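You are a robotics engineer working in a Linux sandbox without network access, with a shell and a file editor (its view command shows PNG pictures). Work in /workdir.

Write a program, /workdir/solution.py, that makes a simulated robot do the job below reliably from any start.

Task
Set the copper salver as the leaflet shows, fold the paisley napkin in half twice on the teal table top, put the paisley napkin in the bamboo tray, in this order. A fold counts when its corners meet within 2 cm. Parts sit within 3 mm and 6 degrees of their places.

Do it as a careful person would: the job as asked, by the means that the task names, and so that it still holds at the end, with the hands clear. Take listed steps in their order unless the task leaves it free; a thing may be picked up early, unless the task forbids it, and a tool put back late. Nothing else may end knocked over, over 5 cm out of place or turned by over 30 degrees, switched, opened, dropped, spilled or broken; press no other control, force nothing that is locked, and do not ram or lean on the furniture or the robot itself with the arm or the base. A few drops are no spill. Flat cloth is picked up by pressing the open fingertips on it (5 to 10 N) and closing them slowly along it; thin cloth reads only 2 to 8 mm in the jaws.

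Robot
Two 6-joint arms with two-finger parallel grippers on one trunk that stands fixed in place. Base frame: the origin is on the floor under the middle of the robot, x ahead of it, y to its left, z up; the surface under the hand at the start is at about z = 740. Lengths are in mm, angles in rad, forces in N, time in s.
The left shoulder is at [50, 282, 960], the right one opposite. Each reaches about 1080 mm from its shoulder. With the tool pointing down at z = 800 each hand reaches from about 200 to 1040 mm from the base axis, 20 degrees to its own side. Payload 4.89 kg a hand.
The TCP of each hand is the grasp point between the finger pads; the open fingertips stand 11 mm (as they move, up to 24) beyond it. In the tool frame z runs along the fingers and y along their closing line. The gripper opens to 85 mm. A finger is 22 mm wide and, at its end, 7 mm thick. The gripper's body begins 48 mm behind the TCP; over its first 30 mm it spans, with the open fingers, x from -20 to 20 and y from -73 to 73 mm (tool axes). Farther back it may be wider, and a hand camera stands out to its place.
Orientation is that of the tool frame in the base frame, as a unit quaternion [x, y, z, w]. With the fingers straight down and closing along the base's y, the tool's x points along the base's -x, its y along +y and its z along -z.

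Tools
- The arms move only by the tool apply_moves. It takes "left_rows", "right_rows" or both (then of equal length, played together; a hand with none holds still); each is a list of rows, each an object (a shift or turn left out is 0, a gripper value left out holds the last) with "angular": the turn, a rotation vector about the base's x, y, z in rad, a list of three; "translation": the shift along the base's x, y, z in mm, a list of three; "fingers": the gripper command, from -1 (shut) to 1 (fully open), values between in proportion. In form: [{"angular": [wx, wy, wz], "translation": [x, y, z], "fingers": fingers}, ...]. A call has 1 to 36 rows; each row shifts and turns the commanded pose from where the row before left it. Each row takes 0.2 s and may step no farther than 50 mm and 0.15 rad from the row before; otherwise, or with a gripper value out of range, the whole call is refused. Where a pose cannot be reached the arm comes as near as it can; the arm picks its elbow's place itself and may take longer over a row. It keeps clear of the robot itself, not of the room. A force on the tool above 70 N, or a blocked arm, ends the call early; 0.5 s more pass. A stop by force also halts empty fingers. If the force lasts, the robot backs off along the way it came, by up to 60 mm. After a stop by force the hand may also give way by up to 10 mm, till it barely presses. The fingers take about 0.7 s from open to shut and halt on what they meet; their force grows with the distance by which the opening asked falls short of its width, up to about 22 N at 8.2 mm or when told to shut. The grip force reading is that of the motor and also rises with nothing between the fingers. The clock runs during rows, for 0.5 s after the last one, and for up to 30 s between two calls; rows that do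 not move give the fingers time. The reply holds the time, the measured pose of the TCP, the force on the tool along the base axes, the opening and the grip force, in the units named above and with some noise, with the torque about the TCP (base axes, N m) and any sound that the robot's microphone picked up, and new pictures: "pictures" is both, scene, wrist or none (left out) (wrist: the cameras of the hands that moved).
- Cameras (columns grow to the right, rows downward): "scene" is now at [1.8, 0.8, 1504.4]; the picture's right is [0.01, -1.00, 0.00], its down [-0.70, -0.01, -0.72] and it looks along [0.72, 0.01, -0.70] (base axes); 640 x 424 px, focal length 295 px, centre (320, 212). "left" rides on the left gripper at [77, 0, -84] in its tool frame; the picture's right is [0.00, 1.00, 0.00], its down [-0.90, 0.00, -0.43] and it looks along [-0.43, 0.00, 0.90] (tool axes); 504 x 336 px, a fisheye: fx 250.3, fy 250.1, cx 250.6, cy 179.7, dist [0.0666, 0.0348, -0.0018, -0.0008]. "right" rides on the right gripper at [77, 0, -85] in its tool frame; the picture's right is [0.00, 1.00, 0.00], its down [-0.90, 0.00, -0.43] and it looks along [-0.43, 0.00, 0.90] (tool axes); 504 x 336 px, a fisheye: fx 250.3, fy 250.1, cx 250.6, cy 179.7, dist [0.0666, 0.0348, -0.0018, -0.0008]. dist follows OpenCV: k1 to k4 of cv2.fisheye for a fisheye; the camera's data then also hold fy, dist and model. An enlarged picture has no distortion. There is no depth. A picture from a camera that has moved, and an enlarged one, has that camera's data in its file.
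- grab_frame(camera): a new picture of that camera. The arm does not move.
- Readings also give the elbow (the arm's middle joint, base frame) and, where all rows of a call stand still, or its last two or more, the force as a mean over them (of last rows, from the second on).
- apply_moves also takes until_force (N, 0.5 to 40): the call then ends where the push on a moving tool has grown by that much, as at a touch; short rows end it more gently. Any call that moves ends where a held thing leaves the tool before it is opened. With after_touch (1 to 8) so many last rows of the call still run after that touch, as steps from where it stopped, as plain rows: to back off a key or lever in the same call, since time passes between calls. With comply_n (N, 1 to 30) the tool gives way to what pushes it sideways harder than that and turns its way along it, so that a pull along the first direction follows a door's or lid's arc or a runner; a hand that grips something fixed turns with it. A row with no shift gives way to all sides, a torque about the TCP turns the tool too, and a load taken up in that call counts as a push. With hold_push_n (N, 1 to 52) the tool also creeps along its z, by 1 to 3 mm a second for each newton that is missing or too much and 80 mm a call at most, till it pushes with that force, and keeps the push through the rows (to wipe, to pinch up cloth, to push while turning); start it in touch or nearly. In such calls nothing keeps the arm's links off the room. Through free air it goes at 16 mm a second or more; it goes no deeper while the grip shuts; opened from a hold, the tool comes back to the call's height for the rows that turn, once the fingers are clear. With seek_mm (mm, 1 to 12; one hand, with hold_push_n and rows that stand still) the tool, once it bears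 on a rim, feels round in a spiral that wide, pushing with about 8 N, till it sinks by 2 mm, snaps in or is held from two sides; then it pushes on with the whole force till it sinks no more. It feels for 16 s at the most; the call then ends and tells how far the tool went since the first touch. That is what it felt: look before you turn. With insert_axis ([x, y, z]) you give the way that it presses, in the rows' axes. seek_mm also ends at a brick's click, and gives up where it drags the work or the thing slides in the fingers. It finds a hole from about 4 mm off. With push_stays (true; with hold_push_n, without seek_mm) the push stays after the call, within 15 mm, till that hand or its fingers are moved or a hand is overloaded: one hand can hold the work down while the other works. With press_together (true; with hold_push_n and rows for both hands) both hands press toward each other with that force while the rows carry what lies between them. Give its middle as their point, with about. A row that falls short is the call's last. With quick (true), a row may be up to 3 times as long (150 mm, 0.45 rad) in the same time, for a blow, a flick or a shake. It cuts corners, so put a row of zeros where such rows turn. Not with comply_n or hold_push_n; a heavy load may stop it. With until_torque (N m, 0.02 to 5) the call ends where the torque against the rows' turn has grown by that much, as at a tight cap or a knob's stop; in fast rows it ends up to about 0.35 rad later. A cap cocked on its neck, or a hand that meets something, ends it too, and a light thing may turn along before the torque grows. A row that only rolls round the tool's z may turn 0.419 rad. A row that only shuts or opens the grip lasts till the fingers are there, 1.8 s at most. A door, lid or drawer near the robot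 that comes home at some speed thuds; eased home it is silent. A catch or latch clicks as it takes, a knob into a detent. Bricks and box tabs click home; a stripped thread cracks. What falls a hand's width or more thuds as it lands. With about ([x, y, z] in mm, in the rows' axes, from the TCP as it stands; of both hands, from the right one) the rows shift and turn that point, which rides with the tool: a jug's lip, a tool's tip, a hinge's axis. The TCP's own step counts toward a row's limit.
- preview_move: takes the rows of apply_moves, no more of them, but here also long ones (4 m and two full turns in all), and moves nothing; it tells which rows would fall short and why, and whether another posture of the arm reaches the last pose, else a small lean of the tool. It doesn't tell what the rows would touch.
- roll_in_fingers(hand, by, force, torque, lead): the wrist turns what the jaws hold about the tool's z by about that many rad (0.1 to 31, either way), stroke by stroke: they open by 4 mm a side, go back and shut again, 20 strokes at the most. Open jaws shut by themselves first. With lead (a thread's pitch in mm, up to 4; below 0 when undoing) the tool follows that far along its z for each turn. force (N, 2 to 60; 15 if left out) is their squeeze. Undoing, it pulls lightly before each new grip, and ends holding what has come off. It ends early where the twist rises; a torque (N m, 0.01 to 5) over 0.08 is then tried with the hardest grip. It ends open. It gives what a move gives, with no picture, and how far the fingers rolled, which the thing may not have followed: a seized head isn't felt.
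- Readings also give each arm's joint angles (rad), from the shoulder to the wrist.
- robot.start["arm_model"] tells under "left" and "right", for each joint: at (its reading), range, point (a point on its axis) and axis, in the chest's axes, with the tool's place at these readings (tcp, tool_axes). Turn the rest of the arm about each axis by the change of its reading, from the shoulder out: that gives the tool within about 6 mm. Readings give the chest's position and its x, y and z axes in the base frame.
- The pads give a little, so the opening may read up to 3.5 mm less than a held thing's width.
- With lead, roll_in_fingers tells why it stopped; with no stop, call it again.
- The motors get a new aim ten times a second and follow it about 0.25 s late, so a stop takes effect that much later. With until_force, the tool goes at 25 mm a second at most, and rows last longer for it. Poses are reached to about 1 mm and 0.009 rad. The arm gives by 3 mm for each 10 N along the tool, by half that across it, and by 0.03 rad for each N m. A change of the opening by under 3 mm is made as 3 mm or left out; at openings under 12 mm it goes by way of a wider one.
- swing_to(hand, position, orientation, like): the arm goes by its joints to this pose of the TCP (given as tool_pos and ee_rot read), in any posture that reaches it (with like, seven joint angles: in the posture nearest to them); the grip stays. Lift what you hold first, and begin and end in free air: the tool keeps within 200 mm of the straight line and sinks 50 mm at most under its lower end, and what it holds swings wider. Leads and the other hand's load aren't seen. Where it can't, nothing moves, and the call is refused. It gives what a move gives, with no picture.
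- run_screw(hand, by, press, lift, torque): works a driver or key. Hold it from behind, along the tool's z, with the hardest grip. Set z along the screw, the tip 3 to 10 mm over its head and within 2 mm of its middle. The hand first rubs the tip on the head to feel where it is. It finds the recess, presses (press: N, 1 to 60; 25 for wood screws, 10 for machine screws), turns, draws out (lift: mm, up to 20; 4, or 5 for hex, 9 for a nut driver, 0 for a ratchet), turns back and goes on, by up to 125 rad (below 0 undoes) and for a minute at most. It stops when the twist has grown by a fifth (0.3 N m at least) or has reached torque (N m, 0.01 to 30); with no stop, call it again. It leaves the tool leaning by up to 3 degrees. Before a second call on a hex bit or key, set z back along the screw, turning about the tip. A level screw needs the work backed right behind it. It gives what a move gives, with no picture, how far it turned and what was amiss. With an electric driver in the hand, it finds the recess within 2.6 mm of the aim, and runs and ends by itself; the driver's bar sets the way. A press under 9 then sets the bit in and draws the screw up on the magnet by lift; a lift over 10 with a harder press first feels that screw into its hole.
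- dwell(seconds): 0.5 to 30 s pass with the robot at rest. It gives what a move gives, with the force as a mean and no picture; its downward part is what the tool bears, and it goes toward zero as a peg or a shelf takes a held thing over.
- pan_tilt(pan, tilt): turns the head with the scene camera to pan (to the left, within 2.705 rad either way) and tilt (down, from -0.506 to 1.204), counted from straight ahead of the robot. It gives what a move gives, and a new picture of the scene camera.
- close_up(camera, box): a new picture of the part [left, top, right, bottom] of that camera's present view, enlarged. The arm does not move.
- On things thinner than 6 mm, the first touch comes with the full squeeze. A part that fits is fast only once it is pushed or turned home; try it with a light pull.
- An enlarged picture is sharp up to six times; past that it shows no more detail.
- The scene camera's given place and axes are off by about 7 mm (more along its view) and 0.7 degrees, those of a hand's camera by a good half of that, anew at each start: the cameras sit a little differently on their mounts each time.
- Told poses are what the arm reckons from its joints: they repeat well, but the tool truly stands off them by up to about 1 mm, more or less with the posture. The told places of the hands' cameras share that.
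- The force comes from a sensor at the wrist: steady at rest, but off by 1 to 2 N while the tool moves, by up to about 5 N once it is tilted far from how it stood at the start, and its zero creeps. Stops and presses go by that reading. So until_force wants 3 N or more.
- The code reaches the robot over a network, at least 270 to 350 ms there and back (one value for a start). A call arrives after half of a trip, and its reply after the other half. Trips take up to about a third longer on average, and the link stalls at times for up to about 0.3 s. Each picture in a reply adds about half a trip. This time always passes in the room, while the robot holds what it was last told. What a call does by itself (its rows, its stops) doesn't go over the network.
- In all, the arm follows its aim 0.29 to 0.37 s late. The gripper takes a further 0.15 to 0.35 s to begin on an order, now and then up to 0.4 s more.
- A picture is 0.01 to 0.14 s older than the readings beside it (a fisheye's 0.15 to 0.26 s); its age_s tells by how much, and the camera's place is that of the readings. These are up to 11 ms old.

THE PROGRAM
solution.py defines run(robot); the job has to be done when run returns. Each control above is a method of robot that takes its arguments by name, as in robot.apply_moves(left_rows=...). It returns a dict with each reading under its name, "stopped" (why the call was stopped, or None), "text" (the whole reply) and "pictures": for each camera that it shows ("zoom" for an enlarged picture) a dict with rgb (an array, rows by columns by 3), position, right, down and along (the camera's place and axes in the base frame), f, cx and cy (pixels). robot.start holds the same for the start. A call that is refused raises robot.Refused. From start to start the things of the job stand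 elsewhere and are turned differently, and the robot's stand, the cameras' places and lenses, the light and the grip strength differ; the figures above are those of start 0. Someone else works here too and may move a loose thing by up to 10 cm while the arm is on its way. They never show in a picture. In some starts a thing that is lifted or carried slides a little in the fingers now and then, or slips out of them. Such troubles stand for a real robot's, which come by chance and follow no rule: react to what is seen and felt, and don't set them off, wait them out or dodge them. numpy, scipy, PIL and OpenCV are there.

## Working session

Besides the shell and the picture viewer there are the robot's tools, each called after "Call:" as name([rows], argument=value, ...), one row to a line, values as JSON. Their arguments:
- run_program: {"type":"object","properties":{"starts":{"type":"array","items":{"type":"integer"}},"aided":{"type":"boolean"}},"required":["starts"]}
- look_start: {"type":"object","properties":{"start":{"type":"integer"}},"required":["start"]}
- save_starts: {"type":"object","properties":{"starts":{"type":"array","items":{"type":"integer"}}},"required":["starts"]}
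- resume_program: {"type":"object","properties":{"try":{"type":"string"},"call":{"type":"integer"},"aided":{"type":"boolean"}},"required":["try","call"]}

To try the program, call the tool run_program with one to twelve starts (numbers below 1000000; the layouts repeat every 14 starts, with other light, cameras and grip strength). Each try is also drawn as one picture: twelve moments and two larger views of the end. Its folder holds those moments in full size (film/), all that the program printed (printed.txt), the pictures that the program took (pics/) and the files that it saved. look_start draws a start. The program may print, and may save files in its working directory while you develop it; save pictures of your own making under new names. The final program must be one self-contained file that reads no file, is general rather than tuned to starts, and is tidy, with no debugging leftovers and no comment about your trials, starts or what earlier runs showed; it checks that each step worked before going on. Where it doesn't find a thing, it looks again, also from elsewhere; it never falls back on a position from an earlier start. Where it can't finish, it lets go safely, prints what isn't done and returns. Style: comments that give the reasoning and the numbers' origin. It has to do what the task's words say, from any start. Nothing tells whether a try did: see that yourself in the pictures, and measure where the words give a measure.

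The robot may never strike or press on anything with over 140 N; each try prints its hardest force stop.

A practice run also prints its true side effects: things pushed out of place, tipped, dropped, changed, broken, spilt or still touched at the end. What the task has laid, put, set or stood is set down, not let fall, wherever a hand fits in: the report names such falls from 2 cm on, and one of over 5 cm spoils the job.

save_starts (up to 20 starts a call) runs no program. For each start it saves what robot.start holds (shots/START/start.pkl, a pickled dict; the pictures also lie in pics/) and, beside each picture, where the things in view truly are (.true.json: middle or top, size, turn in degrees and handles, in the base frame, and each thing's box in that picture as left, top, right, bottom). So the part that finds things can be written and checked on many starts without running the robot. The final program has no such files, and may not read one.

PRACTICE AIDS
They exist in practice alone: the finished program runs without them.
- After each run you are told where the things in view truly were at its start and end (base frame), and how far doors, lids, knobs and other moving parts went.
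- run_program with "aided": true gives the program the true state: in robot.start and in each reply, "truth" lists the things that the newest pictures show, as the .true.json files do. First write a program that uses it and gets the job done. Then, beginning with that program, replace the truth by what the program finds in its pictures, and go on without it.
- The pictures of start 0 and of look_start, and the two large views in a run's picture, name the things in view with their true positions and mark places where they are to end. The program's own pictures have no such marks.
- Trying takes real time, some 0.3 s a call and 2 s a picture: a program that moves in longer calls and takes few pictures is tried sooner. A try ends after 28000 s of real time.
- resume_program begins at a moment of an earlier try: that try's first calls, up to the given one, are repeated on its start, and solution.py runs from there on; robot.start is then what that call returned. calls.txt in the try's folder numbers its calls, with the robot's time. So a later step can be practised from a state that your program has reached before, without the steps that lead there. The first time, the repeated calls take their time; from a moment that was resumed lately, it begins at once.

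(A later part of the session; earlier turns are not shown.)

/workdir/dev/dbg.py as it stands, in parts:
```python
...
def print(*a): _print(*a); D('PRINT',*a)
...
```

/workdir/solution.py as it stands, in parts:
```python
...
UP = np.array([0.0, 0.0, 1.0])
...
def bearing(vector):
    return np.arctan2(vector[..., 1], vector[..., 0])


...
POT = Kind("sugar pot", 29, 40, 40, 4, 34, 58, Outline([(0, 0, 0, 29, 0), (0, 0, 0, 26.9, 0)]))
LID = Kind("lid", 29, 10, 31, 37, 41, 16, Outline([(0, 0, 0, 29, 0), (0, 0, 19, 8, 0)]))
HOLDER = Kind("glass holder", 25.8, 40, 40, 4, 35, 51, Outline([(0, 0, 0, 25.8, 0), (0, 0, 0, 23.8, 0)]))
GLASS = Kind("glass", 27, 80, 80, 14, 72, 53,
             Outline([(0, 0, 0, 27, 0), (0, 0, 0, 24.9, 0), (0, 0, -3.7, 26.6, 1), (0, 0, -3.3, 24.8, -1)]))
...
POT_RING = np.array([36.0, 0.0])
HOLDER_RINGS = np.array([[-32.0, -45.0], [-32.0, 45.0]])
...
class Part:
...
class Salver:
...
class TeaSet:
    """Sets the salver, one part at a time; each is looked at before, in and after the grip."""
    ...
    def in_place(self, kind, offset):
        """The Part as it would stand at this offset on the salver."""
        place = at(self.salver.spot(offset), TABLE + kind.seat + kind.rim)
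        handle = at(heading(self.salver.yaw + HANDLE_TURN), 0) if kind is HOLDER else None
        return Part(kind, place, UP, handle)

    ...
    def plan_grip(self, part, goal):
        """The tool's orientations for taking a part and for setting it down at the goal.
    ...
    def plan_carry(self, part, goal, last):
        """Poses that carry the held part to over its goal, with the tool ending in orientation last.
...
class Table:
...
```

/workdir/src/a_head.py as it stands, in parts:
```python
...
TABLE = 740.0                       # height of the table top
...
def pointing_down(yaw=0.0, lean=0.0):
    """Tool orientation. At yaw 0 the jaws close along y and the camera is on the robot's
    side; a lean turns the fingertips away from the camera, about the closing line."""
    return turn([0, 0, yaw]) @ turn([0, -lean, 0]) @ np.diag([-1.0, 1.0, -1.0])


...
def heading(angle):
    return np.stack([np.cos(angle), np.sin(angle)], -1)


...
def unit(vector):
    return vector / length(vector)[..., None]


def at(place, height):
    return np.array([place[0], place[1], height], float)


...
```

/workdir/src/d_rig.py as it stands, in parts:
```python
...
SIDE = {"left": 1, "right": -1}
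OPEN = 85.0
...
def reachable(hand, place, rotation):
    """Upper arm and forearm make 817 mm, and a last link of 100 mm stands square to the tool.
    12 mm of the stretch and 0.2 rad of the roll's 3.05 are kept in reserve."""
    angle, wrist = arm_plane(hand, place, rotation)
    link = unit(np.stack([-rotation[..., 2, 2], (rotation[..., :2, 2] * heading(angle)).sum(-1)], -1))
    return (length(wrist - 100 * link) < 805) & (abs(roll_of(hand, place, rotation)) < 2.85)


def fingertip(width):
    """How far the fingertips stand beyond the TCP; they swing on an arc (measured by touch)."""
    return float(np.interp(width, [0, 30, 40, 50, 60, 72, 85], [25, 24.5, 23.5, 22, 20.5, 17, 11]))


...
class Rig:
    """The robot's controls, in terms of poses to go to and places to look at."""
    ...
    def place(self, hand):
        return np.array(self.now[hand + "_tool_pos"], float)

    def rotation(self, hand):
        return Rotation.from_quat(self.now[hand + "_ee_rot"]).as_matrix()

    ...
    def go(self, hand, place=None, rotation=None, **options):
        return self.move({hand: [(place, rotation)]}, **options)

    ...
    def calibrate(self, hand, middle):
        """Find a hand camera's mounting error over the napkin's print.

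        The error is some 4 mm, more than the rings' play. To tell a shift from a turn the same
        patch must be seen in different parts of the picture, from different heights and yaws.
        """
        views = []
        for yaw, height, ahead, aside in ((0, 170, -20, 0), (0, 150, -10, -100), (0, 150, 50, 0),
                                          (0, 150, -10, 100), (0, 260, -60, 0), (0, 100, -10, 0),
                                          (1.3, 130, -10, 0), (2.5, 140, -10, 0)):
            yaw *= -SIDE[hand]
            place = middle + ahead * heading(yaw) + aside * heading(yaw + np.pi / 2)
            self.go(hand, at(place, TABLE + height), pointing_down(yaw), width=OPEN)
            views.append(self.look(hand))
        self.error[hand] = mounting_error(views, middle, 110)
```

```bash
cd /workdir; cat src/e_tea.py src/z_run.py dev/dbg.py dev/mk.sh
```

```text
# ---------------------------------------------------------------- the tea set: handling it

TEA = "left"                # the hand on the salver's side
CHECK = 0.33                # a rim that is there scores 0.4 to 0.85, chance alignments under 0.3


class Lost(Trouble):
    """The part left the fingers."""


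def posts(parts):
    """Parts as upright cylinders to keep clear of: rows of x, y, radius and top."""
    rows = [(0, 0, 0, 0)]
    for part in parts:
        kind, slant = part.kind, np.sin(part.tilt)
        if kind is LID:
            rows += [(*part.place[:2], 29, part.place[2] + 4 + 29 * slant),
                     (*(part.place + 20 * part.axis)[:2], 9, part.place[2] + 22)]
        else:
            rows += [(*end[:2], kind.radius, part.place[2] + kind.radius * slant) for end in (part.place, part.foot)]
        if kind is HOLDER and part.handle is None:
            rows.append((*part.place[:2], HANDLE, part.place[2]))
        elif kind is HOLDER:
            end = part.place + (HANDLE - 9) * part.handle
            rows.append((*end[:2], 9, end[2] + 2))
    return np.array(rows, float)


def gaps(points, obstacles):
    """For every point and post: the level gap between them, and how far the post's top is higher."""
    return (length(points[..., None, :2] - obstacles[:, :2]) - obstacles[:, 2],
            obstacles[:, 3] - points[..., None, 2])


class TeaSet:
    """Sets the salver, one part at a time; each is looked at before, in and after the grip."""

    def __init__(self, rig, table, salver):
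        self.rig, self.table, self.salver = rig, table, salver
        self.loose = []         # parts as last seen
        self.seated = []        # (kind, offset in the salver's frame) of the parts that are in place
        self.leaflet = salver.middle[0] + 110       # its foot is 115 mm or more behind the salver's middle

    # -- where things are

    def in_place(self, kind, offset):
        """The Part as it would stand at this offset on the salver."""
        place = at(self.salver.spot(offset), TABLE + kind.seat + kind.rim)
        handle = at(heading(self.salver.yaw + HANDLE_TURN), 0) if kind is HOLDER else None
        return Part(kind, place, UP, handle)

    def others(self, part):
        return [one for one in self.loose if one is not part] + [self.in_place(*one) for one in self.seated]

    def watch_from(self, camera, height, yaw=0.0):
        """Bring the hand camera over a place, as near to looking straight down as reach allows."""
        for lean, back in lattice([-0.3, -0.1, 0.1], [0]).tolist() + lattice([0.1], np.arange(25, 300, 25)).tolist():
            rotation = pointing_down(yaw, lean)
            place = at(camera - [back, 0], TABLE + height) - rotation @ [77, 0, -84]
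            if place[0] < self.leaflet - 60 and reachable(TEA, place, rotation):
                return self.rig.travel({TEA: (place, rotation)}, width=OPEN)
        raise Trouble("no place to look from is in reach")

    def seek_salver(self, view):
        """Score and Salver from a wide search in one view."""
        grid = level_grid(self.salver.middle - 240, self.salver.middle + 240, TABLE + 8, 4)
        _, middle, yaw = best_rectangle(is_copper(view.sample(grid)), grid, 2 * SALVER_HALF)
        return fit_salver([view], Salver(middle, yaw), 18)

    def measure_salver(self):
        """From straight above, where all four edges show alike."""
        for offset in ((-20, 0), (-20, 0), (-90, 0)):
            self.watch_from(self.salver.middle + offset, 265)
            view = self.rig.look(TEA)
            score, salver = fit_salver([view], self.salver, 6)
            if score > 0.42:
                self.salver = salver
                return view
            score, salver = self.seek_salver(view)
            if score > 0.25:
                self.salver = salver
        raise Trouble("the salver was not found")

    def follow_salver(self):
        """With a part in the jaws half of the edge is hidden: enough to notice that the salver
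        has been moved, but less exact than the view from above."""
        view = self.rig.look(TEA)
        score, near = fit_salver([view], self.salver, 6)
        wide_score, wide = self.seek_salver(view) if score < 0.3 else (0, None)
        score, salver = (wide_score, wide) if wide_score > score + 0.1 else (score, near)
        if score > 0.25 and length(salver.middle - self.salver.middle) > 4.5:
            self.salver = salver

    def survey(self):
        """Find the salver and all loose parts, from further places while some are missing."""
        wanted = {kind: count - sum(one is kind for one, _ in self.seated) for kind, count in KINDS.items()}
        views = [self.measure_salver()]
        middle = self.salver.middle
        low = np.array([self.table.near - 30, middle[1] - 300])
        high = np.array([middle[0] + 150, self.table.left + 20])
        for offsets in ([(-80, 190), (-170, 130), (-150, -40)], [(-230, -90), (-240, 190), (-30, 230), (-30, 20)]):
            for offset in offsets:
                self.watch_from(middle + offset, 330)
                views.append(self.rig.look(TEA))
            self.loose = []
            found = [(score, kind, place, view) for kind in KINDS if wanted[kind]
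                     for score, place, view in round_things(views, kind, low, high)]
            for score, kind, place, view in sorted(found, key=lambda one: -one[0]):
                if score > 0.28 and self.missing(wanted, kind) and self.is_free(place):
                    self.loose.append(Part(kind, place, UP, find_handle(view, place, UP) if kind is HOLDER else None))
            if not any(self.missing(wanted, kind) for kind in KINDS):
                return
        for kind in KINDS:          # what is still missing may lean on something
            found = [one for view in views for one in round_things([view], kind, low, high, 1.5)
                     ] if self.missing(wanted, kind) else []
            tried = []
            for _, place, _ in sorted(found, key=lambda one: -one[0]):
                if self.missing(wanted, kind) and len(tried) < 4 and self.is_free(place) \
                        and all(length(place - other) > 25 for other in tried):
                    tried.append(place)
                    self.loose += filter(None, [self.examine(kind, place)])

    def missing(self, wanted, kind):
        return sum(part.kind is kind for part in self.loose) < wanted[kind]

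    def is_free(self, place):
        """Two rims cannot be nearer than 50 mm, unless one part sits on the other."""
        return all(length((place - part.place)[:2]) > 44 for part in self.others(None))

    def examine(self, kind, guess):
        """The full pose of a part near a guess, from two sides; None if it is not there."""
        views = []
        for offset in ((-15, 0), (-50, 60), (-50, -60)):
            self.watch_from(guess[:2] + offset, max(225, guess[2] - TABLE + 170))
            views.append(self.rig.look_closely(TEA, guess, 75))
        circles = round_things(views[:1], kind, guess[:2] - 60, guess[:2] + 60, 1.5)
        starts = [views[0].point(views[0].pixel(place), guess[2]) for _, place, _ in circles[:2]] or [guess]
        fits = [fit_leaning(kind, views[1:], start, 6) for start in starts]
        score, part = max(fits + [fit_standing(kind, views[1:], guess, 8)], key=lambda one: one[0])
        if score < CHECK:
            return None
        if kind is HOLDER:
            handles = [find_handle(view, part.place, part.axis) for view in views]
            part.handle = next((one for one in handles if one is not None), None)
        return part

    # -- planning

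    def clearance(self, places, rotations, width, obstacles):
        """The least gap between the gripper and its surroundings in each pose; -99 out of reach."""
        points = places[..., None, :] + gripper_points(width) @ np.swapaxes(rotations, -1, -2)
        level, under = gaps(points, obstacles)
        room = np.maximum(level, -under).min((-1, -2))
        floor = TABLE + 12 * (self.salver.distance(points[..., :2]) < 3)
        room = np.minimum(room, 5 * (points[..., 2] - floor).min(-1))
        room = np.minimum(room, (self.leaflet + 0.25 * (points[..., 2] - TABLE) - points[..., 0]).min(-1))
        return np.where(reachable(TEA, places, rotations) & reachable(TEA, places + 75 * UP, rotations), room, -99)

    def plan_grip(self, part, goal):
        """The tool's orientations for taking a part and for setting it down at the goal.

        The wrist may lean about the closing line, which adds reach and keeps the pads upright.
        Room round the fingers counts most; then little turning and little lean.
        """
        kind, obstacles = part.kind, posts(self.others(part))
        yaws = np.linspace(-np.pi, np.pi, 72, endpoint=False)
        tipped = leaning(part.axis)
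        take, put = part.foot + kind.grip * part.axis, goal.foot + kind.grip * UP
        best = (-np.inf, None, None)
        for lean in (0.0, 0.15, 0.3, 0.45, 0.6):
            first = np.array([pointing_down(yaw, lean) for yaw in yaws])
            second, pairs = first, lattice(range(72), range(72))
            cost = 1.0 * abs(wrapped(yaws[pairs[:, 1]] - self.salver.yaw))
            if kind is HOLDER:      # the handle settles the turn, and must stay clear of the fingers
                handle = bearing(tipped.T @ part.handle)
                second, pairs = turn([0, 0, bearing(goal.handle) - handle]) @ first, np.tile(np.arange(72), (2, 1)).T
                askew = np.arcsin(abs(np.sin(yaws - handle)))
                cost = np.where(askew < 0.75, 8 * askew, 200)
            first = tipped @ first
            taking = self.clearance(take, first, kind.width + 16, obstacles)[pairs[:, 0]]
            putting = self.clearance(put, second, kind.width + 14, obstacles)[pairs[:, 1]]
            swing = abs(roll_of(TEA, take, first)[pairs[:, 0]] - roll_of(TEA, put, second)[pairs[:, 1]])
            worth = np.minimum(taking, 14) + np.minimum(putting, 8) - 1.5 * swing - 12 * lean - cost
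            worth += 5 * np.minimum(np.minimum(taking, putting), 0)
            i, j = pairs[worth.argmax()]
            best = max(best, (worth.max(), first[i], second[j]), key=lambda one: one[0])
        if best[0] < -60:
            raise Trouble(f"there is no room or no reach to handle the {kind.name}")
        return best[1:]

    def plan_carry(self, part, goal, last):
        """Poses that carry the held part to over its goal, with the tool ending in orientation last.

        A part may slide down in the fingers by as much as they overlap it, so it is carried
        that much higher than whatever lies on the way. A fall does less harm from low down, so of
        several curves over the table the lowest and shortest is taken.
        """
        rig, kind = self.rig, part.kind
        start, first = rig.place(TEA), rig.rotation(TEA)
        overlap = kind.top - kind.grip + fingertip(kind.width)
        rim = np.array([at(spot, 0) for spot in kind.radius * heading(np.arange(12) * np.pi / 6)] + [np.zeros(3)])
        body = part.foot - overlap * part.axis + rim @ leaning(part.axis).T
        if kind is HOLDER:
            body = np.vstack([body, part.foot + (17 - overlap) * part.axis + HANDLE * part.handle])
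        shape = np.vstack([gripper_points(kind.width), (body - start) @ first])
        end = goal.foot - last @ first.T @ (part.foot - start)
        ends = rig.legs(TEA, [(end, last)])
        share = np.linspace(0, 1, 3 + int(max(length(end - start) / 15, length(np.diff(ends[:, 3:], axis=0)[0]) / 0.12)))
        turns = np.array([leaning(unit(one[3:6])) @ pointing_down(one[6]) for one in np.linspace(*ends, len(share))])
        obstacles, share = posts(self.others(part)), share[:, None]
        best = (np.inf, None)
        for bend in lattice(steps(240, 60), steps(240, 60)) * min(1.0, length((end - start)[:2]) / 150):
            track = start[:2] + share * (end - start)[:2] + 2 * share * (1 - share) * bend
            points = np.c_[track, np.zeros(len(track))][:, None] + shape @ np.swapaxes(turns, 1, 2)
            level, under = gaps(points, obstacles)
            height = np.maximum(np.where(level < 9, under, 0).max((1, 2)), TABLE + 12 - points[..., 2].min(1)) + 3
            height = ndimage.maximum_filter1d(height, 3)
            places = np.c_[track, height]
            brink = np.maximum(self.table.near + 60 - track[:, 0], track[:, 1] - self.table.left + 60)
            stray = np.maximum(self.salver.middle[1] - 150 - track[:, 1], points[..., 0].max(1) - self.leaflet)
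            cost = height - TABLE - kind.grip + 3 * np.maximum(np.maximum(brink, stray), 0)
            cost = (cost + 1000 * ~reachable(TEA, places, turns)).mean() * (50 + length(np.diff(track, axis=0)).sum())
            best = min(best, (cost, places), key=lambda one: one[0])
        return list(zip(best[1], turns))

    # -- doing

    def recheck(self, part, span):
        """Measure a part afresh from where the hand is; Trouble if it is not within span mm."""
        view = self.rig.look_closely(TEA, part.place, 56)
        score, seen = fit_standing(part.kind, [view], part.place, span, part.axis)
        if score < CHECK or not looks_like(part.kind, view, seen.place, seen.axis):
            raise Trouble(f"the {part.kind.name} is no longer where it was seen")
        part.place = seen.place
        return view

    def take(self, part, goal):
        """Grip a part; returns the orientation in which the tool is to set it down."""
        rig, kind = self.rig, part.kind
        if kind is HOLDER:
            self.watch_from(part.place[:2] - [40, 0], 225)
            view = self.recheck(part, 8)
            handle = find_handle(view, part.place, part.axis)
            part.handle = handle if handle is not None else part.handle
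            if part.handle is None:
                raise Trouble("the handle of a glass holder was not seen")
        first, last = self.plan_grip(part, goal)
        rise = kind.top - kind.grip + 36        # the fingertips stop 12 mm or more over the part
        rig.travel({TEA: (at(part.place, CLEAR), first)}, width=kind.width + 16)
        self.recheck(part, 8)
        rig.go(TEA, part.foot + (kind.grip + rise) * part.axis, first, step=20)
        view = self.recheck(part, 5)
        if kind is HOLDER and find_handle(view, part.place, part.axis, part.handle) is None:
            raise Trouble("the glass holder has been turned")
        rig.go(TEA, part.foot + (kind.grip + rise) * part.axis, first)
        row = {"translation": (-part.axis * rise / 10).tolist()}
        if rig.play({TEA: [row] * 10}, until_force=5):
            raise Trouble(f"the fingers met something on their way round the {kind.name}")
        self.recheck(part, 4)
        rig.jaws([TEA], 0)
        if abs(rig.width(TEA) - kind.width) > 5:
            raise Trouble(f"the jaws closed to {rig.width(TEA):.0f} mm, which is not the {kind.name}")
        jaws = rig.rotation(TEA)[:, 1]          # they have pushed the part to their middle
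        part.place = part.place - jaws * (jaws @ (part.foot + kind.grip * part.axis - rig.place(TEA)))
        return last

    def shift_held(self, part, action):
        """Do a move with a part in the jaws, keeping track of where the part is."""
        rig = self.rig
        before, old = rig.place(TEA), rig.rotation(TEA)
        try:
            result = action()
        finally:
            change = rig.rotation(TEA) @ old.T
            part.place, part.axis = rig.place(TEA) + change @ (part.place - before), change @ part.axis
            part.handle = None if part.handle is None else change @ part.handle
            if "left the tool" in (rig.now["stopped"] or "") or rig.width(TEA) < part.kind.width - 8:
                raise Lost(f"the {part.kind.name} slipped out of the fingers")
        return result

    def measure_held(self, part):
        """Where the part really is in the jaws; if the picture is unclear, the reckoning stands."""
        view = self.rig.look_closely(TEA, part.place - 6 * UP, 50)
        score, seen = fit_held(view, part, self.rig.rotation(TEA)[:, 1])
        if score > (0.25 if part.kind is LID else CHECK):
            part.place, part.axis = seen.place, seen.axis
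            if part.kind is HOLDER:
                handle = find_handle(view, part.place, part.axis, part.handle)
                part.handle = part.handle if handle is None else handle

    def align(self, part, goal, nudge):
        """Move the held part, at its present height, upright and straight over the goal."""
        change = leaning(part.axis).T if part.tilt > 0.035 else np.eye(3)
        if part.kind is HOLDER:
            change = turn([0, 0, wrapped(bearing(goal.handle) - bearing(change @ part.handle))]) @ change
        foot = part.foot if part.tilt > 0.035 else part.place - part.kind.rim * UP
        place = at(goal.foot[:2] + nudge, foot[2]) + change @ (self.rig.place(TEA) - foot)
        self.shift_held(part, lambda: self.rig.go(TEA, place, change @ self.rig.rotation(TEA), step=10))

    def put(self, part, offset, last):
        """Carry the held part to its place and lower it until it bears on the bottom of its seat."""
        rig, kind = self.rig, part.kind
        self.shift_held(part, lambda: rig.go(TEA, rig.place(TEA) + 12 * UP, step=10))
        way = self.plan_carry(part, self.in_place(kind, offset), last)
        self.shift_held(part, lambda: rig.move({TEA: way}, step=25))
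        # Every seat has 1.5 to 2 mm of play. If the foot stays up on its edge, feel round it.
        for nudge in [np.zeros(2)] * 2 + list(1.8 * heading(np.array([0, 3, 1.5, 4.5, 0.8, 3.9, 2.3, 5.5]))):
            self.follow_salver()
            goal = self.in_place(kind, offset)
            for _ in range(2):
                self.measure_held(part)
                large = length((part.foot - goal.foot)[:2]) > 6 or part.tilt > 0.06
                self.align(part, goal, nudge)
                if not large:
                    break
            # The deepest seat, a holder, takes a glass by 30 mm; the rings and the pot take 7 mm.
            entry = goal.foot[2] + (30 if kind is GLASS else 7)
            if part.foot[2] > entry + 5:
                self.shift_held(part, lambda: rig.sink(TEA, part.foot[2] - entry - 4, 4, 4))
            if not rig.now["stopped"]:
                self.shift_held(part, lambda: rig.sink(TEA, part.foot[2] - goal.foot[2] + 5, 1.2, 4))
            if part.foot[2] > goal.foot[2] + 3:
                self.measure_held(part)         # it may only have slid in the fingers
            if part.foot[2] < goal.foot[2] + 3:
                return
            self.shift_held(part, lambda: rig.go(TEA, rig.place(TEA) + max(5, entry + 6 - part.foot[2]) * UP, step=6))
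        raise Trouble(f"the {kind.name} does not go into its seat")

    def let_go(self, kind):
        """Set down whatever is held, open only a little among the other parts, and rise."""
        rig = self.rig
        if rig.now[TEA + "_grip_force"] > 8 and rig.width(TEA) > 8 and not rig.now["stopped"]:
            rig.sink(TEA, rig.place(TEA)[2] - TABLE - kind.grip + 3, 2, 4)
        if rig.width(TEA) > 8:
            rig.jaws([TEA], min(OPEN, max(rig.width(TEA), kind.width + 14)))
        rig.go(TEA, at(rig.place(TEA), max(CLEAR, rig.place(TEA)[2] + 35)), step=15, strict=False)

    def inspect(self, kind, offset):
        """After letting go: (is the part well in its place, the Part as seen or None)."""
        self.measure_salver()
        goal = self.in_place(kind, offset)
        view = self.rig.look_closely(TEA, goal.place, 56)
        score, part = fit_standing(kind, [view], goal.place, 6)
        if kind is HOLDER:
            part.handle = find_handle(view, part.place, UP)
        if score < CHECK + 0.07 or not is_seated(part, goal):
            part = self.examine(kind, goal.place)
        return part is not None and is_seated(part, goal), part

    def set_part(self, kind, ring):
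        """Bring one part of a kind to a ring, or onto the part that stands there."""
        under = [offset for _, offset in self.seated if length(offset - ring) < 10]
        offset = under[0] if under else ring
        part, problem = None, None
        for _ in range(8):
            try:
                if part is None:
                    self.survey()
                    there = [one for one in self.loose if one.kind is kind]
                    if not there:
                        raise Trouble(f"no loose {kind.name} was found")
                    part = min(there, key=lambda one: length(one.place[:2] - self.salver.spot(ring)))
                try:
                    self.put(part, offset, self.take(part, self.in_place(kind, offset)))
                finally:
                    self.let_go(kind)
                self.loose = [one for one in self.loose if one is not part]
                done, part = self.inspect(kind, offset)
                if done:
                    local = (part.place[:2] - self.salver.middle) @ turn([0, 0, self.salver.yaw])[:2, :2]
                    # It is within the ring's play of the middle, and the picture is good to 1 mm.
                    self.seated.append((kind, offset if under else (local + ring) / 2))
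                    return
                problem = f"the {kind.name} does not sit as it should"
            except Trouble as trouble:
                part, problem = None, trouble
            print(f"Again: {problem}")
        raise Trouble(problem)

    def set_all(self):
        """In the leaflet's order; the far side of each pair first, so nothing is carried over it."""
        self.set_part(POT, POT_RING)
        self.set_part(LID, POT_RING)
        for kind in (HOLDER, GLASS):
            for ring in HOLDER_RINGS:
                self.set_part(kind, ring)


def is_seated(part, goal):
    """Inside the task's 3 mm and 6 degrees, with a margin for the measurement."""
    turned = 0.0
    if part.kind is HOLDER:
        turned = np.inf if part.handle is None else abs(wrapped(bearing(part.handle) - bearing(goal.handle)))
    return length((part.place - goal.place)[:2]) < 2.8 and abs(part.place - goal.place)[2] < 3.5 \
        and part.tilt < np.radians(4) and turned < np.radians(3.5)


# ---------------------------------------------------------------- the job

@dataclass
class Table:
    near: float         # x of the edge towards the robot
    left: float         # y of the edge on the robot's left


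def first_look(rig):
    """The table, the salver and the napkin's middle, to some 2 cm, from the head camera."""
    view = rig.look("scene")
    grid = level_grid((400, -1100), (1400, 1000), TABLE, 4)
    rgb = view.sample(grid)
    red, green, blue = np.moveaxis(rgb, -1, 0)
    teal = ndimage.binary_opening((coolness(rgb) > 0.1) & (green > 0.6 * blue + 0.4 * red), iterations=2)
    labels, count = ndimage.label(teal)
    if not count:
        raise Trouble("the teal table was not seen")
    top = labels == 1 + np.argmax(np.bincount(labels.ravel())[1:])
    hull = cv2.convexHull(np.argwhere(top)[:, ::-1].astype(np.int32))
    top = cv2.fillConvexPoly(np.zeros(top.shape, np.uint8), hull, 1) > 0
    # The table's front face, 30 mm of teal under the edge, looks like 25 mm more of the top.
    table = Table(np.percentile(grid[top][:, 0], 0.5) + 22, np.percentile(grid[top][:, 1], 99.7))
    score, middle, yaw = best_rectangle(is_copper(rgb) & top, grid, 2 * SALVER_HALF)
    if score < 0.3:
        raise Trouble("the salver was not seen")
    grey = np.log(rgb.mean(-1) + 20)
    busy = ndimage.uniform_filter(abs(grey - ndimage.uniform_filter(grey, 3)), 3) > 0.03
    print_score, napkin, _ = best_rectangle(busy & top & ~teal, grid, (343, 343), 60)
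    if print_score < 0.2:
        raise Trouble("the napkin was not seen")
    return table, Salver(middle, yaw), napkin


def run(robot):
    rig = Rig(robot)
    rig.park()
    table, salver, napkin = first_look(rig)
    rig.calibrate(TEA, np.array([min(napkin[0] - 40, 780), napkin[1] + 20]))
    tea = TeaSet(rig, table, salver)
    tea.set_all()
    rig.park()


# ===== development wrapper (not part of the final program)
import pickle, sys, time, traceback
LOG=[]; TXT=[]; TRUTH={}
def D(*a): TXT.append(' '.join(np.array2string(np.asarray(x,float),precision=2,suppress_small=True) if isinstance(x,(np.ndarray,float)) else str(x) for x in a))
_print=print
def print(*a): _print(*a); D('PRINT',*a)
class Spy:
    def __init__(s,r): s.r=r; s.start=r.start; s.Refused=r.Refused; s.n=0; s.state=r.start
    def __getattr__(s,name):
        def call(**k):
            r=getattr(s.r,name)(**k); s.n+=1
            if 'left_tool_pos' in r: s.state=r
            if r.get('truth'): TRUTH['t']=r['truth']
            st=[f.name for f in traceback.extract_stack()[:-1] if f.name not in('<lambda>','call','look','look_closely','<module>','run','_run','run_path','_run_code','_run_module_code','_run_module_as_main')]
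            if r.get('stopped') and 'until_force' not in k: D(s.n,'STOP',r['stopped'][:90],'/'.join(st))
            for c,p in r['pictures'].items():
                cam=k.get('camera',c); rig=TRUTH.get('rig')
                LOG.append(dict(tag='%d %s'%(s.n,'/'.join(st[-2:])),n=s.n,cam=cam,pic=p,err=None if rig is None or cam=='scene' else rig.error[cam],truth=r.get('truth'),state={a:b for a,b in s.state.items() if a not in('pictures','text','arm_model','truth')}))
            TRUTH['n']=s.n
            return r
        return call
_NM={'sugar pot':POT,'sugar pot lid':LID,'glass holder':HOLDER,'guest glass':GLASS}
def true_part(part):
    best=None
    for t in TRUTH.get('t') or []:
        if _NM.get(t['name']) is part.kind:
            p=np.array(t['centre'])+[0,0,part.kind.rim-part.kind.top/2]; a=np.radians(t['yaw'])
            if part.kind is HOLDER: p[:2]-=9.3*heading(a)
            if best is None or length(p-part.place)<length(best[0]-part.place): best=(p,a,t['tilt'])
    return best
def spy_fit(name):
    f=globals()[name]
    def g(*a,**k):
        t0=time.process_time(); sc,o=f(*a,**k); who=sys._getframe(1).f_code.co_name
        if isinstance(o,Salver):
            t=[t for t in TRUTH.get('t') or [] if t['name']=='copper salver']
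            D(TRUTH['n'],name,who,sc,o.middle,float(np.degrees(o.yaw)),*(['ERR',o.middle-t[0]['centre'][:2]] if t else []))
        else:
            t=true_part(o); D(TRUTH['n'],name,who,o.kind.name,sc,o.place,'tilt',float(np.degrees(o.tilt)),*(['ERR',o.place-t[0],t[2]] if t else []),'cpu %.1f'%(time.process_time()-t0))
        return sc,o
    globals()[name]=g
for _n in('fit_standing','fit_leaning','fit_held','fit_salver'): spy_fit(_n)
def spy_method(cls,name,after):
    f=getattr(cls,name)
    def g(self,*a,**k):
        r=f(self,*a,**k); after(self,r,*a); return r
    g.__name__=name; setattr(cls,name,g)
spy_method(Rig,'__init__',lambda s,r,*a:TRUTH.update(rig=s))
spy_method(Rig,'calibrate',lambda s,r,h,*a:D('calib',h,s.error[h]*[1,1,1,1e3,1e3,1e3]))
spy_method(TeaSet,'survey',lambda s,r:D(TRUTH['n'],'survey',*[x for p in s.loose for x in (p.kind.name,p.place[:2],None if p.handle is None else int(np.degrees(bearing(p.handle))))]))
spy_method(TeaSet,'plan_grip',lambda s,r,*a:D(TRUTH['n'],'grip',*[np.array([bearing(-R[:,0]),np.arccos(-R[2,2])]) for R in r]))
spy_method(TeaSet,'plan_carry',lambda s,r,p,*a:D(TRUTH['n'],'carry',np.array([q[2]-p.kind.grip-TABLE for q,_ in r]).round()))
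spy_method(TeaSet,'align',lambda s,r,p,g,n:D(TRUTH['n'],'aligned',p.foot-g.foot,n))
spy_method(TeaSet,'put',lambda s,r,p,o,*a:D(TRUTH['n'],'put',p.foot-s.in_place(p.kind,o).foot,s.rig.now['stopped']))
_run=run
def run(robot):
    try: _run(Spy(robot))
    finally:
        pickle.dump(LOG,open('log.pkl','wb')); open('dbg.txt','w').write('\n'.join(TXT)+'\n')
#!/bin/sh
# usage: dev/mk.sh [extra dev files]  -> solution.py
cd /workdir; cat src/*.py "$@" > solution.py; python3 -c "import solution"; rm -rf __pycache__
```

```bash
cd /workdir; python3 - <<'E'
import re
s=open('src/d_rig.py').read()
s=s.replace("""            place = middle + ahead * heading(yaw) + aside * heading(yaw + np.pi / 2)
            self.go(hand, at(place, TABLE + height), pointing_down(yaw), width=OPEN)
""","""            place = at(middle + ahead * heading(yaw) + aside * heading(yaw + np.pi / 2), TABLE + height)
            self.go(hand, within_reach(hand, place, pointing_down(yaw)), pointing_down(yaw), width=OPEN)
""")
s=s.replace('''def fingertip(width):''','''def within_reach(hand, place, rotation):
    """The place, drawn level towards the arm as far as is needed to reach it."""
    inward = at(unit(np.array([60, 420 * SIDE[hand]]) - place[:2]), 0)
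    places = place + np.arange(0, 400, 5)[:, None] * inward
    return places[reachable(hand, places, rotation).argmax()]


def fingertip(width):''')
open('src/d_rig.py','w').write(s)
s=open('src/z_run.py').read()
s=s.replace("np.array([min(napkin[0] - 40, 780), napkin[1] + 20])","napkin + [-75, 70]")
open('src/z_run.py','w').write(s)
E
dev/mk.sh dev/dbg.py
```

```text
(no output)
```

Call:
run_program(starts=[0,7], aided=true)

```text
start 0: the program crashed; ended at 4 s after 2 calls; force stops 0; side effects: none; picture: runs/018_start0/film.png
truly, at the start (base frame, mm): glass holder middle [730.0, 412.0, 760.0], turned 16.0 degrees; guest glass middle [853.0, 381.0, 780.0], turned 100.0 degrees; glass holder middle [740.0, 170.0, 760.0], turned 85.0 degrees; guest glass middle [657.0, 194.0, 780.0], turned -88.0 degrees; sugar pot middle [726.0, 67.0, 760.0], turned 111.0 degrees; sugar pot lid middle [628.0, 111.0, 755.0], turned 106.0 degrees; paisley napkin middle [830.0, -179.0, 740.0], its own corners [[651.0, -4.0, 741.0], [658.0, -347.0, 741.0], [1000.0, -347.0, 741.0], [993.0, -3.0, 741.0]], 100% lying open; teal table top top [963.0, -150.0, 740.0], turned -90.0 degrees; guest basket top [866.0, -507.0, 745.0], turned -89.0 degrees; copper salver middle [878.0, 180.0, 746.0], turned -90.0 degrees
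truly, at the end (base frame, mm): glass holder middle [730.0, 412.0, 760.0], turned 16.0 degrees; guest glass middle [853.0, 381.0, 780.0], turned 100.0 degrees; glass holder middle [740.0, 170.0, 760.0], turned 85.0 degrees; guest glass middle [657.0, 194.0, 780.0], turned -88.0 degrees; sugar pot middle [726.0, 67.0, 760.0], turned 111.0 degrees; sugar pot lid middle [628.0, 111.0, 755.0], turned 106.0 degrees; paisley napkin middle [830.0, -179.0, 740.0], its own corners [[651.0, -4.0, 741.0], [658.0, -347.0, 741.0], [1000.0, -347.0, 741.0], [993.0, -3.0, 741.0]], 100% lying open; teal table top top [963.0, -150.0, 740.0], turned -90.0 degrees; guest basket top [866.0, -507.0, 745.0], turned -89.0 degrees
Traceback (most recent call last):
  File "solution.py", line 1183, in run
    try: _run(Spy(robot))
         ~~~~^^^^^^^^^^^^
  File "solution.py", line 1121, in run
    rig.calibrate(TEA, napkin + [-75, 70])
    ~~~~~~~~~~~~~^^^^^^^^^^^^^^^^^^^^^^^^^
  File "solution.py", line 1172, in g
    r=f(self,*a,**k); after(self,r,*a); return r
  File "solution.py", line 681, in calibrate
    self.go(hand, within_reach(hand, place, pointing_down(yaw)), pointing_down(yaw), width=OPEN)
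                  ~~~~~~~~~~~~^^^^^^^^^^^^^^^^^^^^^^^^^^^^^^^^^
  File "solution.py", line 540, in within_reach
    return places[reachable(hand, places, rotation).argmax()]
                  ~~~~~~~~~^^^^^^^^^^^^^^^^^^^^^^^^
  File "solution.py", line 532, in reachable
    link = unit(np.stack([-rotation[..., 2, 2], (rotation[..., :2, 2] * heading(angle)).sum(-1)], -1))
                ~~~~~~~~^^^^^^^^^^^^^^^^^^^^^^^^^^^^^^^^^^^^^^^^^^^^^^^^^^^^^^^^^^^^^^^^^^^^^^^^^^^^^
ValueError: all input arrays must have the same shape

start 7: the program crashed; ended at 4 s after 2 calls; force stops 0; side effects: none; picture: runs/018_start7/film.png
truly, at the start (base frame, mm): glass holder middle [840.0, 344.0, 760.0], turned 57.0 degrees; guest glass middle [735.0, 287.0, 780.0], turned 101.0 degrees; glass holder middle [782.0, 180.0, 760.0], turned 93.0 degrees; guest glass middle [703.0, 195.0, 780.0], turned 4.0 degrees; sugar pot middle [795.0, 90.0, 760.0], turned -89.0 degrees; sugar pot lid middle [706.0, 84.0, 755.0], turned 101.0 degrees; paisley napkin middle [853.0, -172.0, 740.0], its own corners [[674.0, 3.0, 741.0], [682.0, -341.0, 741.0], [1023.0, -339.0, 741.0], [1015.0, 4.0, 741.0]], 100% lying open; teal table top top [1013.0, -150.0, 740.0], turned -90.0 degrees; guest basket top [883.0, -508.0, 745.0], turned -93.0 degrees
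truly, at the end (base frame, mm): glass holder middle [840.0, 344.0, 760.0], turned 57.0 degrees; guest glass middle [735.0, 287.0, 780.0], turned 101.0 degrees; glass holder middle [782.0, 180.0, 760.0], turned 93.0 degrees; guest glass middle [703.0, 195.0, 780.0], turned 4.0 degrees; sugar pot middle [795.0, 90.0, 760.0], turned -89.0 degrees; sugar pot lid middle [706.0, 84.0, 755.0], turned 101.0 degrees; paisley napkin middle [853.0, -172.0, 740.0], its own corners [[674.0, 3.0, 741.0], [682.0, -341.0, 741.0], [1023.0, -339.0, 741.0], [1015.0, 4.0, 741.0]], 100% lying open; teal table top top [1013.0, -150.0, 740.0], turned -90.0 degrees; guest basket top [883.0, -508.0, 745.0], turned -93.0 degrees
Traceback (most recent call last):
  File "solution.py", line 1183, in run
    try: _run(Spy(robot))
         ~~~~^^^^^^^^^^^^
  File "solution.py", line 1121, in run
    rig.calibrate(TEA, napkin + [-75, 70])
    ~~~~~~~~~~~~~^^^^^^^^^^^^^^^^^^^^^^^^^
  File "solution.py", line 1172, in g
    r=f(self,*a,**k); after(self,r,*a); return r
  File "solution.py", line 681, in calibrate
    self.go(hand, within_reach(hand, place, pointing_down(yaw)), pointing_down(yaw), width=OPEN)
                  ~~~~~~~~~~~~^^^^^^^^^^^^^^^^^^^^^^^^^^^^^^^^^
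  File "solution.py", line 540, in within_reach
    return places[reachable(hand, places, rotation).argmax()]
                  ~~~~~~~~~^^^^^^^^^^^^^^^^^^^^^^^^
  File "solution.py", line 532, in reachable
    link = unit(np.stack([-rotation[..., 2, 2], (rotation[..., :2, 2] * heading(angle)).sum(-1)], -1))
                ~~~~~~~~^^^^^^^^^^^^^^^^^^^^^^^^^^^^^^^^^^^^^^^^^^^^^^^^^^^^^^^^^^^^^^^^^^^^^^^^^^^^^
ValueError: all input arrays must have the same shape
```

```bash
cd /workdir; python3 - <<'E'
s=open('src/d_rig.py').read()
s=s.replace("""    link = unit(np.stack([-rotation[..., 2, 2], (rotation[..., :2, 2] * heading(angle)).sum(-1)], -1))
""","""    outward = (rotation[..., :2, 2] * heading(angle)).sum(-1)
    link = unit(np.stack(np.broadcast_arrays(-rotation[..., 2, 2], outward), -1))
""")
open('src/d_rig.py','w').write(s)
E
dev/mk.sh dev/dbg.py; python3 - <<'E'
import numpy as np, time
exec(open('/workdir/solution.py').read().split('# ===== dev')[0])
print(within_reach('left',np.array([800.,-250,890]),pointing_down()))
# dry test of the planners
class R: pass
rig=Rig.__new__(Rig); rig.now={'left_tool_pos':[726,67,786],'left_ee_rot':[0,1,0,0]}
t=TeaSet(rig,Table(598,540),Salver(np.array([878.,180]),0.))
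t.loose=[Part(POT,np.array([726.,67,780]),UP),Part(LID,np.array([628.,111,750]),UP),Part(GLASS,np.array([657.,194,820]),UP),Part(GLASS,np.array([853.,381,820]),UP),Part(HOLDER,np.array([740.,161,780]),UP,at(heading(1.48),0)),Part(HOLDER,np.array([721.,409,780]),UP,at(heading(.28),0))]
for p,ring in((t.loose[0],POT_RING),(t.loose[1],POT_RING),(t.loose[4],HOLDER_RINGS[0]),(t.loose[5],HOLDER_RINGS[1]),(t.loose[2],HOLDER_RINGS[0])):
    t0=time.time(); g=t.in_place(p.kind,ring); a,b=t.plan_grip(p,g); t1=time.time()
    rig.now={'left_tool_pos':p.foot+p.kind.grip*UP,'left_ee_rot':Rotation.from_matrix(a).as_quat()}
    w=t.plan_carry(p,g,b)
    print(p.kind.name,[np.round([bearing(-R[:,0]),np.arccos(-R[2,2])],2) for R in(a,b)],round(t1-t0,2),round(time.time()-t1,2),[int(q[2]-TABLE-p.kind.grip) for q,_ in w])
E
```

```text
[ 722.16366702 -179.52656338  890.        ]
sugar pot [array([-0.17,  0.  ]), array([-0.,  0.])] 0.05 0.09 [41, 41, 41, 41, 41, 41, 41, 41, 41, 41, 41, 41, 41, 41, 41, 41, 41]
lid [array([0.44, 0.  ]), array([0.61, 0.  ])] 0.05 0.1 [29, 57, 57, 57, 57, 57, 57, 57, 29, 29, 29, 29, 29, 29, 29, 29, 29, 29, 29, 29, 29, 29]
glass holder [array([2.01, 0.  ]), array([-1.04,  0.  ])] 0.05 0.12 [41, 41, 41, 41, 41, 41, 41, 41, 41, 41, 41, 41, 41, 41, 41, 41, 41, 41, 41, 41, 41, 41, 41, 41, 41, 41, 41, 41]
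glass holder [array([0.26, 0.  ]), array([-1.59,  0.  ])] 0.05 0.08 [41, 41, 41, 41, 41, 41, 41, 41, 41, 41, 41, 41, 41, 41, 41, 41, 41, 41]
glass [array([-0.,  0.]), array([-0.,  0.])] 0.06 0.08 [44, 44, 44, 44, 44, 44, 44, 44, 44, 44, 44, 44, 44, 44, 44, 44]
```

Call:
run_program(starts=[0,7], aided=true)

```text
start 0: the program ran to its end; ended at 365 s after 198 calls; force stops 0; side effects: none; picture: runs/019_start0/film.png
truly, at the start (base frame, mm): glass holder middle [730.0, 412.0, 760.0], turned 16.0 degrees; guest glass middle [853.0, 381.0, 780.0], turned 100.0 degrees; glass holder middle [740.0, 170.0, 760.0], turned 85.0 degrees; guest glass middle [657.0, 194.0, 780.0], turned -88.0 degrees; sugar pot middle [726.0, 67.0, 760.0], turned 111.0 degrees; sugar pot lid middle [628.0, 111.0, 755.0], turned 106.0 degrees; paisley napkin middle [830.0, -179.0, 740.0], its own corners [[651.0, -4.0, 741.0], [658.0, -347.0, 741.0], [1000.0, -347.0, 741.0], [993.0, -3.0, 741.0]], 100% lying open; teal table top top [963.0, -150.0, 740.0], turned -90.0 degrees; guest basket top [866.0, -507.0, 745.0], turned -89.0 degrees; copper salver middle [878.0, 180.0, 746.0], turned -90.0 degrees
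truly, at the end (base frame, mm): glass holder middle [847.0, 216.0, 764.0], turned -91.0 degrees; guest glass middle [846.0, 225.0, 794.0], turned 90.0 degrees; glass holder middle [846.0, 124.0, 764.0], turned -90.0 degrees; guest glass middle [846.0, 134.0, 794.0], turned -86.0 degrees; sugar pot middle [916.0, 180.0, 764.0], turned 120.0 degrees; sugar pot lid middle [917.0, 180.0, 792.0], turned 117.0 degrees; paisley napkin middle [830.0, -179.0, 740.0], its own corners [[651.0, -4.0, 741.0], [658.0, -347.0, 741.0], [1000.0, -347.0, 741.0], [993.0, -3.0, 741.0]], 100% lying open; teal table top top [963.0, -150.0, 740.0], turned -90.0 degrees; guest basket top [866.0, -507.0, 745.0], turned -89.0 degrees

start 7: the program ran to its end; ended at 424 s after 219 calls; force stops 0; side effects: none; picture: runs/019_start7/film.png
truly, at the start (base frame, mm): glass holder middle [840.0, 344.0, 760.0], turned 57.0 degrees; guest glass middle [735.0, 287.0, 780.0], turned 101.0 degrees; glass holder middle [782.0, 180.0, 760.0], turned 93.0 degrees; guest glass middle [703.0, 195.0, 780.0], turned 4.0 degrees; sugar pot middle [795.0, 90.0, 760.0], turned -89.0 degrees; sugar pot lid middle [706.0, 84.0, 755.0], turned 101.0 degrees; paisley napkin middle [853.0, -172.0, 740.0], its own corners [[674.0, 3.0, 741.0], [682.0, -341.0, 741.0], [1023.0, -339.0, 741.0], [1015.0, 4.0, 741.0]], 100% lying open; teal table top top [1013.0, -150.0, 740.0], turned -90.0 degrees; guest basket top [883.0, -508.0, 745.0], turned -93.0 degrees
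truly, at the end (base frame, mm): glass holder middle [896.0, 215.0, 764.0], turned -90.0 degrees; guest glass middle [896.0, 225.0, 794.0], turned 96.0 degrees; glass holder middle [896.0, 125.0, 764.0], turned -90.0 degrees; guest glass middle [896.0, 135.0, 794.0], turned 4.0 degrees; sugar pot middle [964.0, 180.0, 764.0], turned -79.0 degrees; sugar pot lid middle [965.0, 180.0, 792.0], turned 110.0 degrees; paisley napkin middle [853.0, -172.0, 740.0], its own corners [[674.0, 3.0, 741.0], [682.0, -341.0, 741.0], [1023.0, -339.0, 741.0], [1015.0, 4.0, 741.0]], 100% lying open; teal table top top [1013.0, -150.0, 740.0], turned -90.0 degrees; guest basket top [883.0, -508.0, 745.0], turned -93.0 degrees
Again: the sugar pot does not sit as it should
solution.py:1178: RuntimeWarning: invalid value encountered in arccos
  spy_method(TeaSet,'plan_grip',lambda s,r,*a:D(TRUTH['n'],'grip',*[np.array([bearing(-R[:,0]),np.arccos(-R[2,2])]) for R in r]))
```

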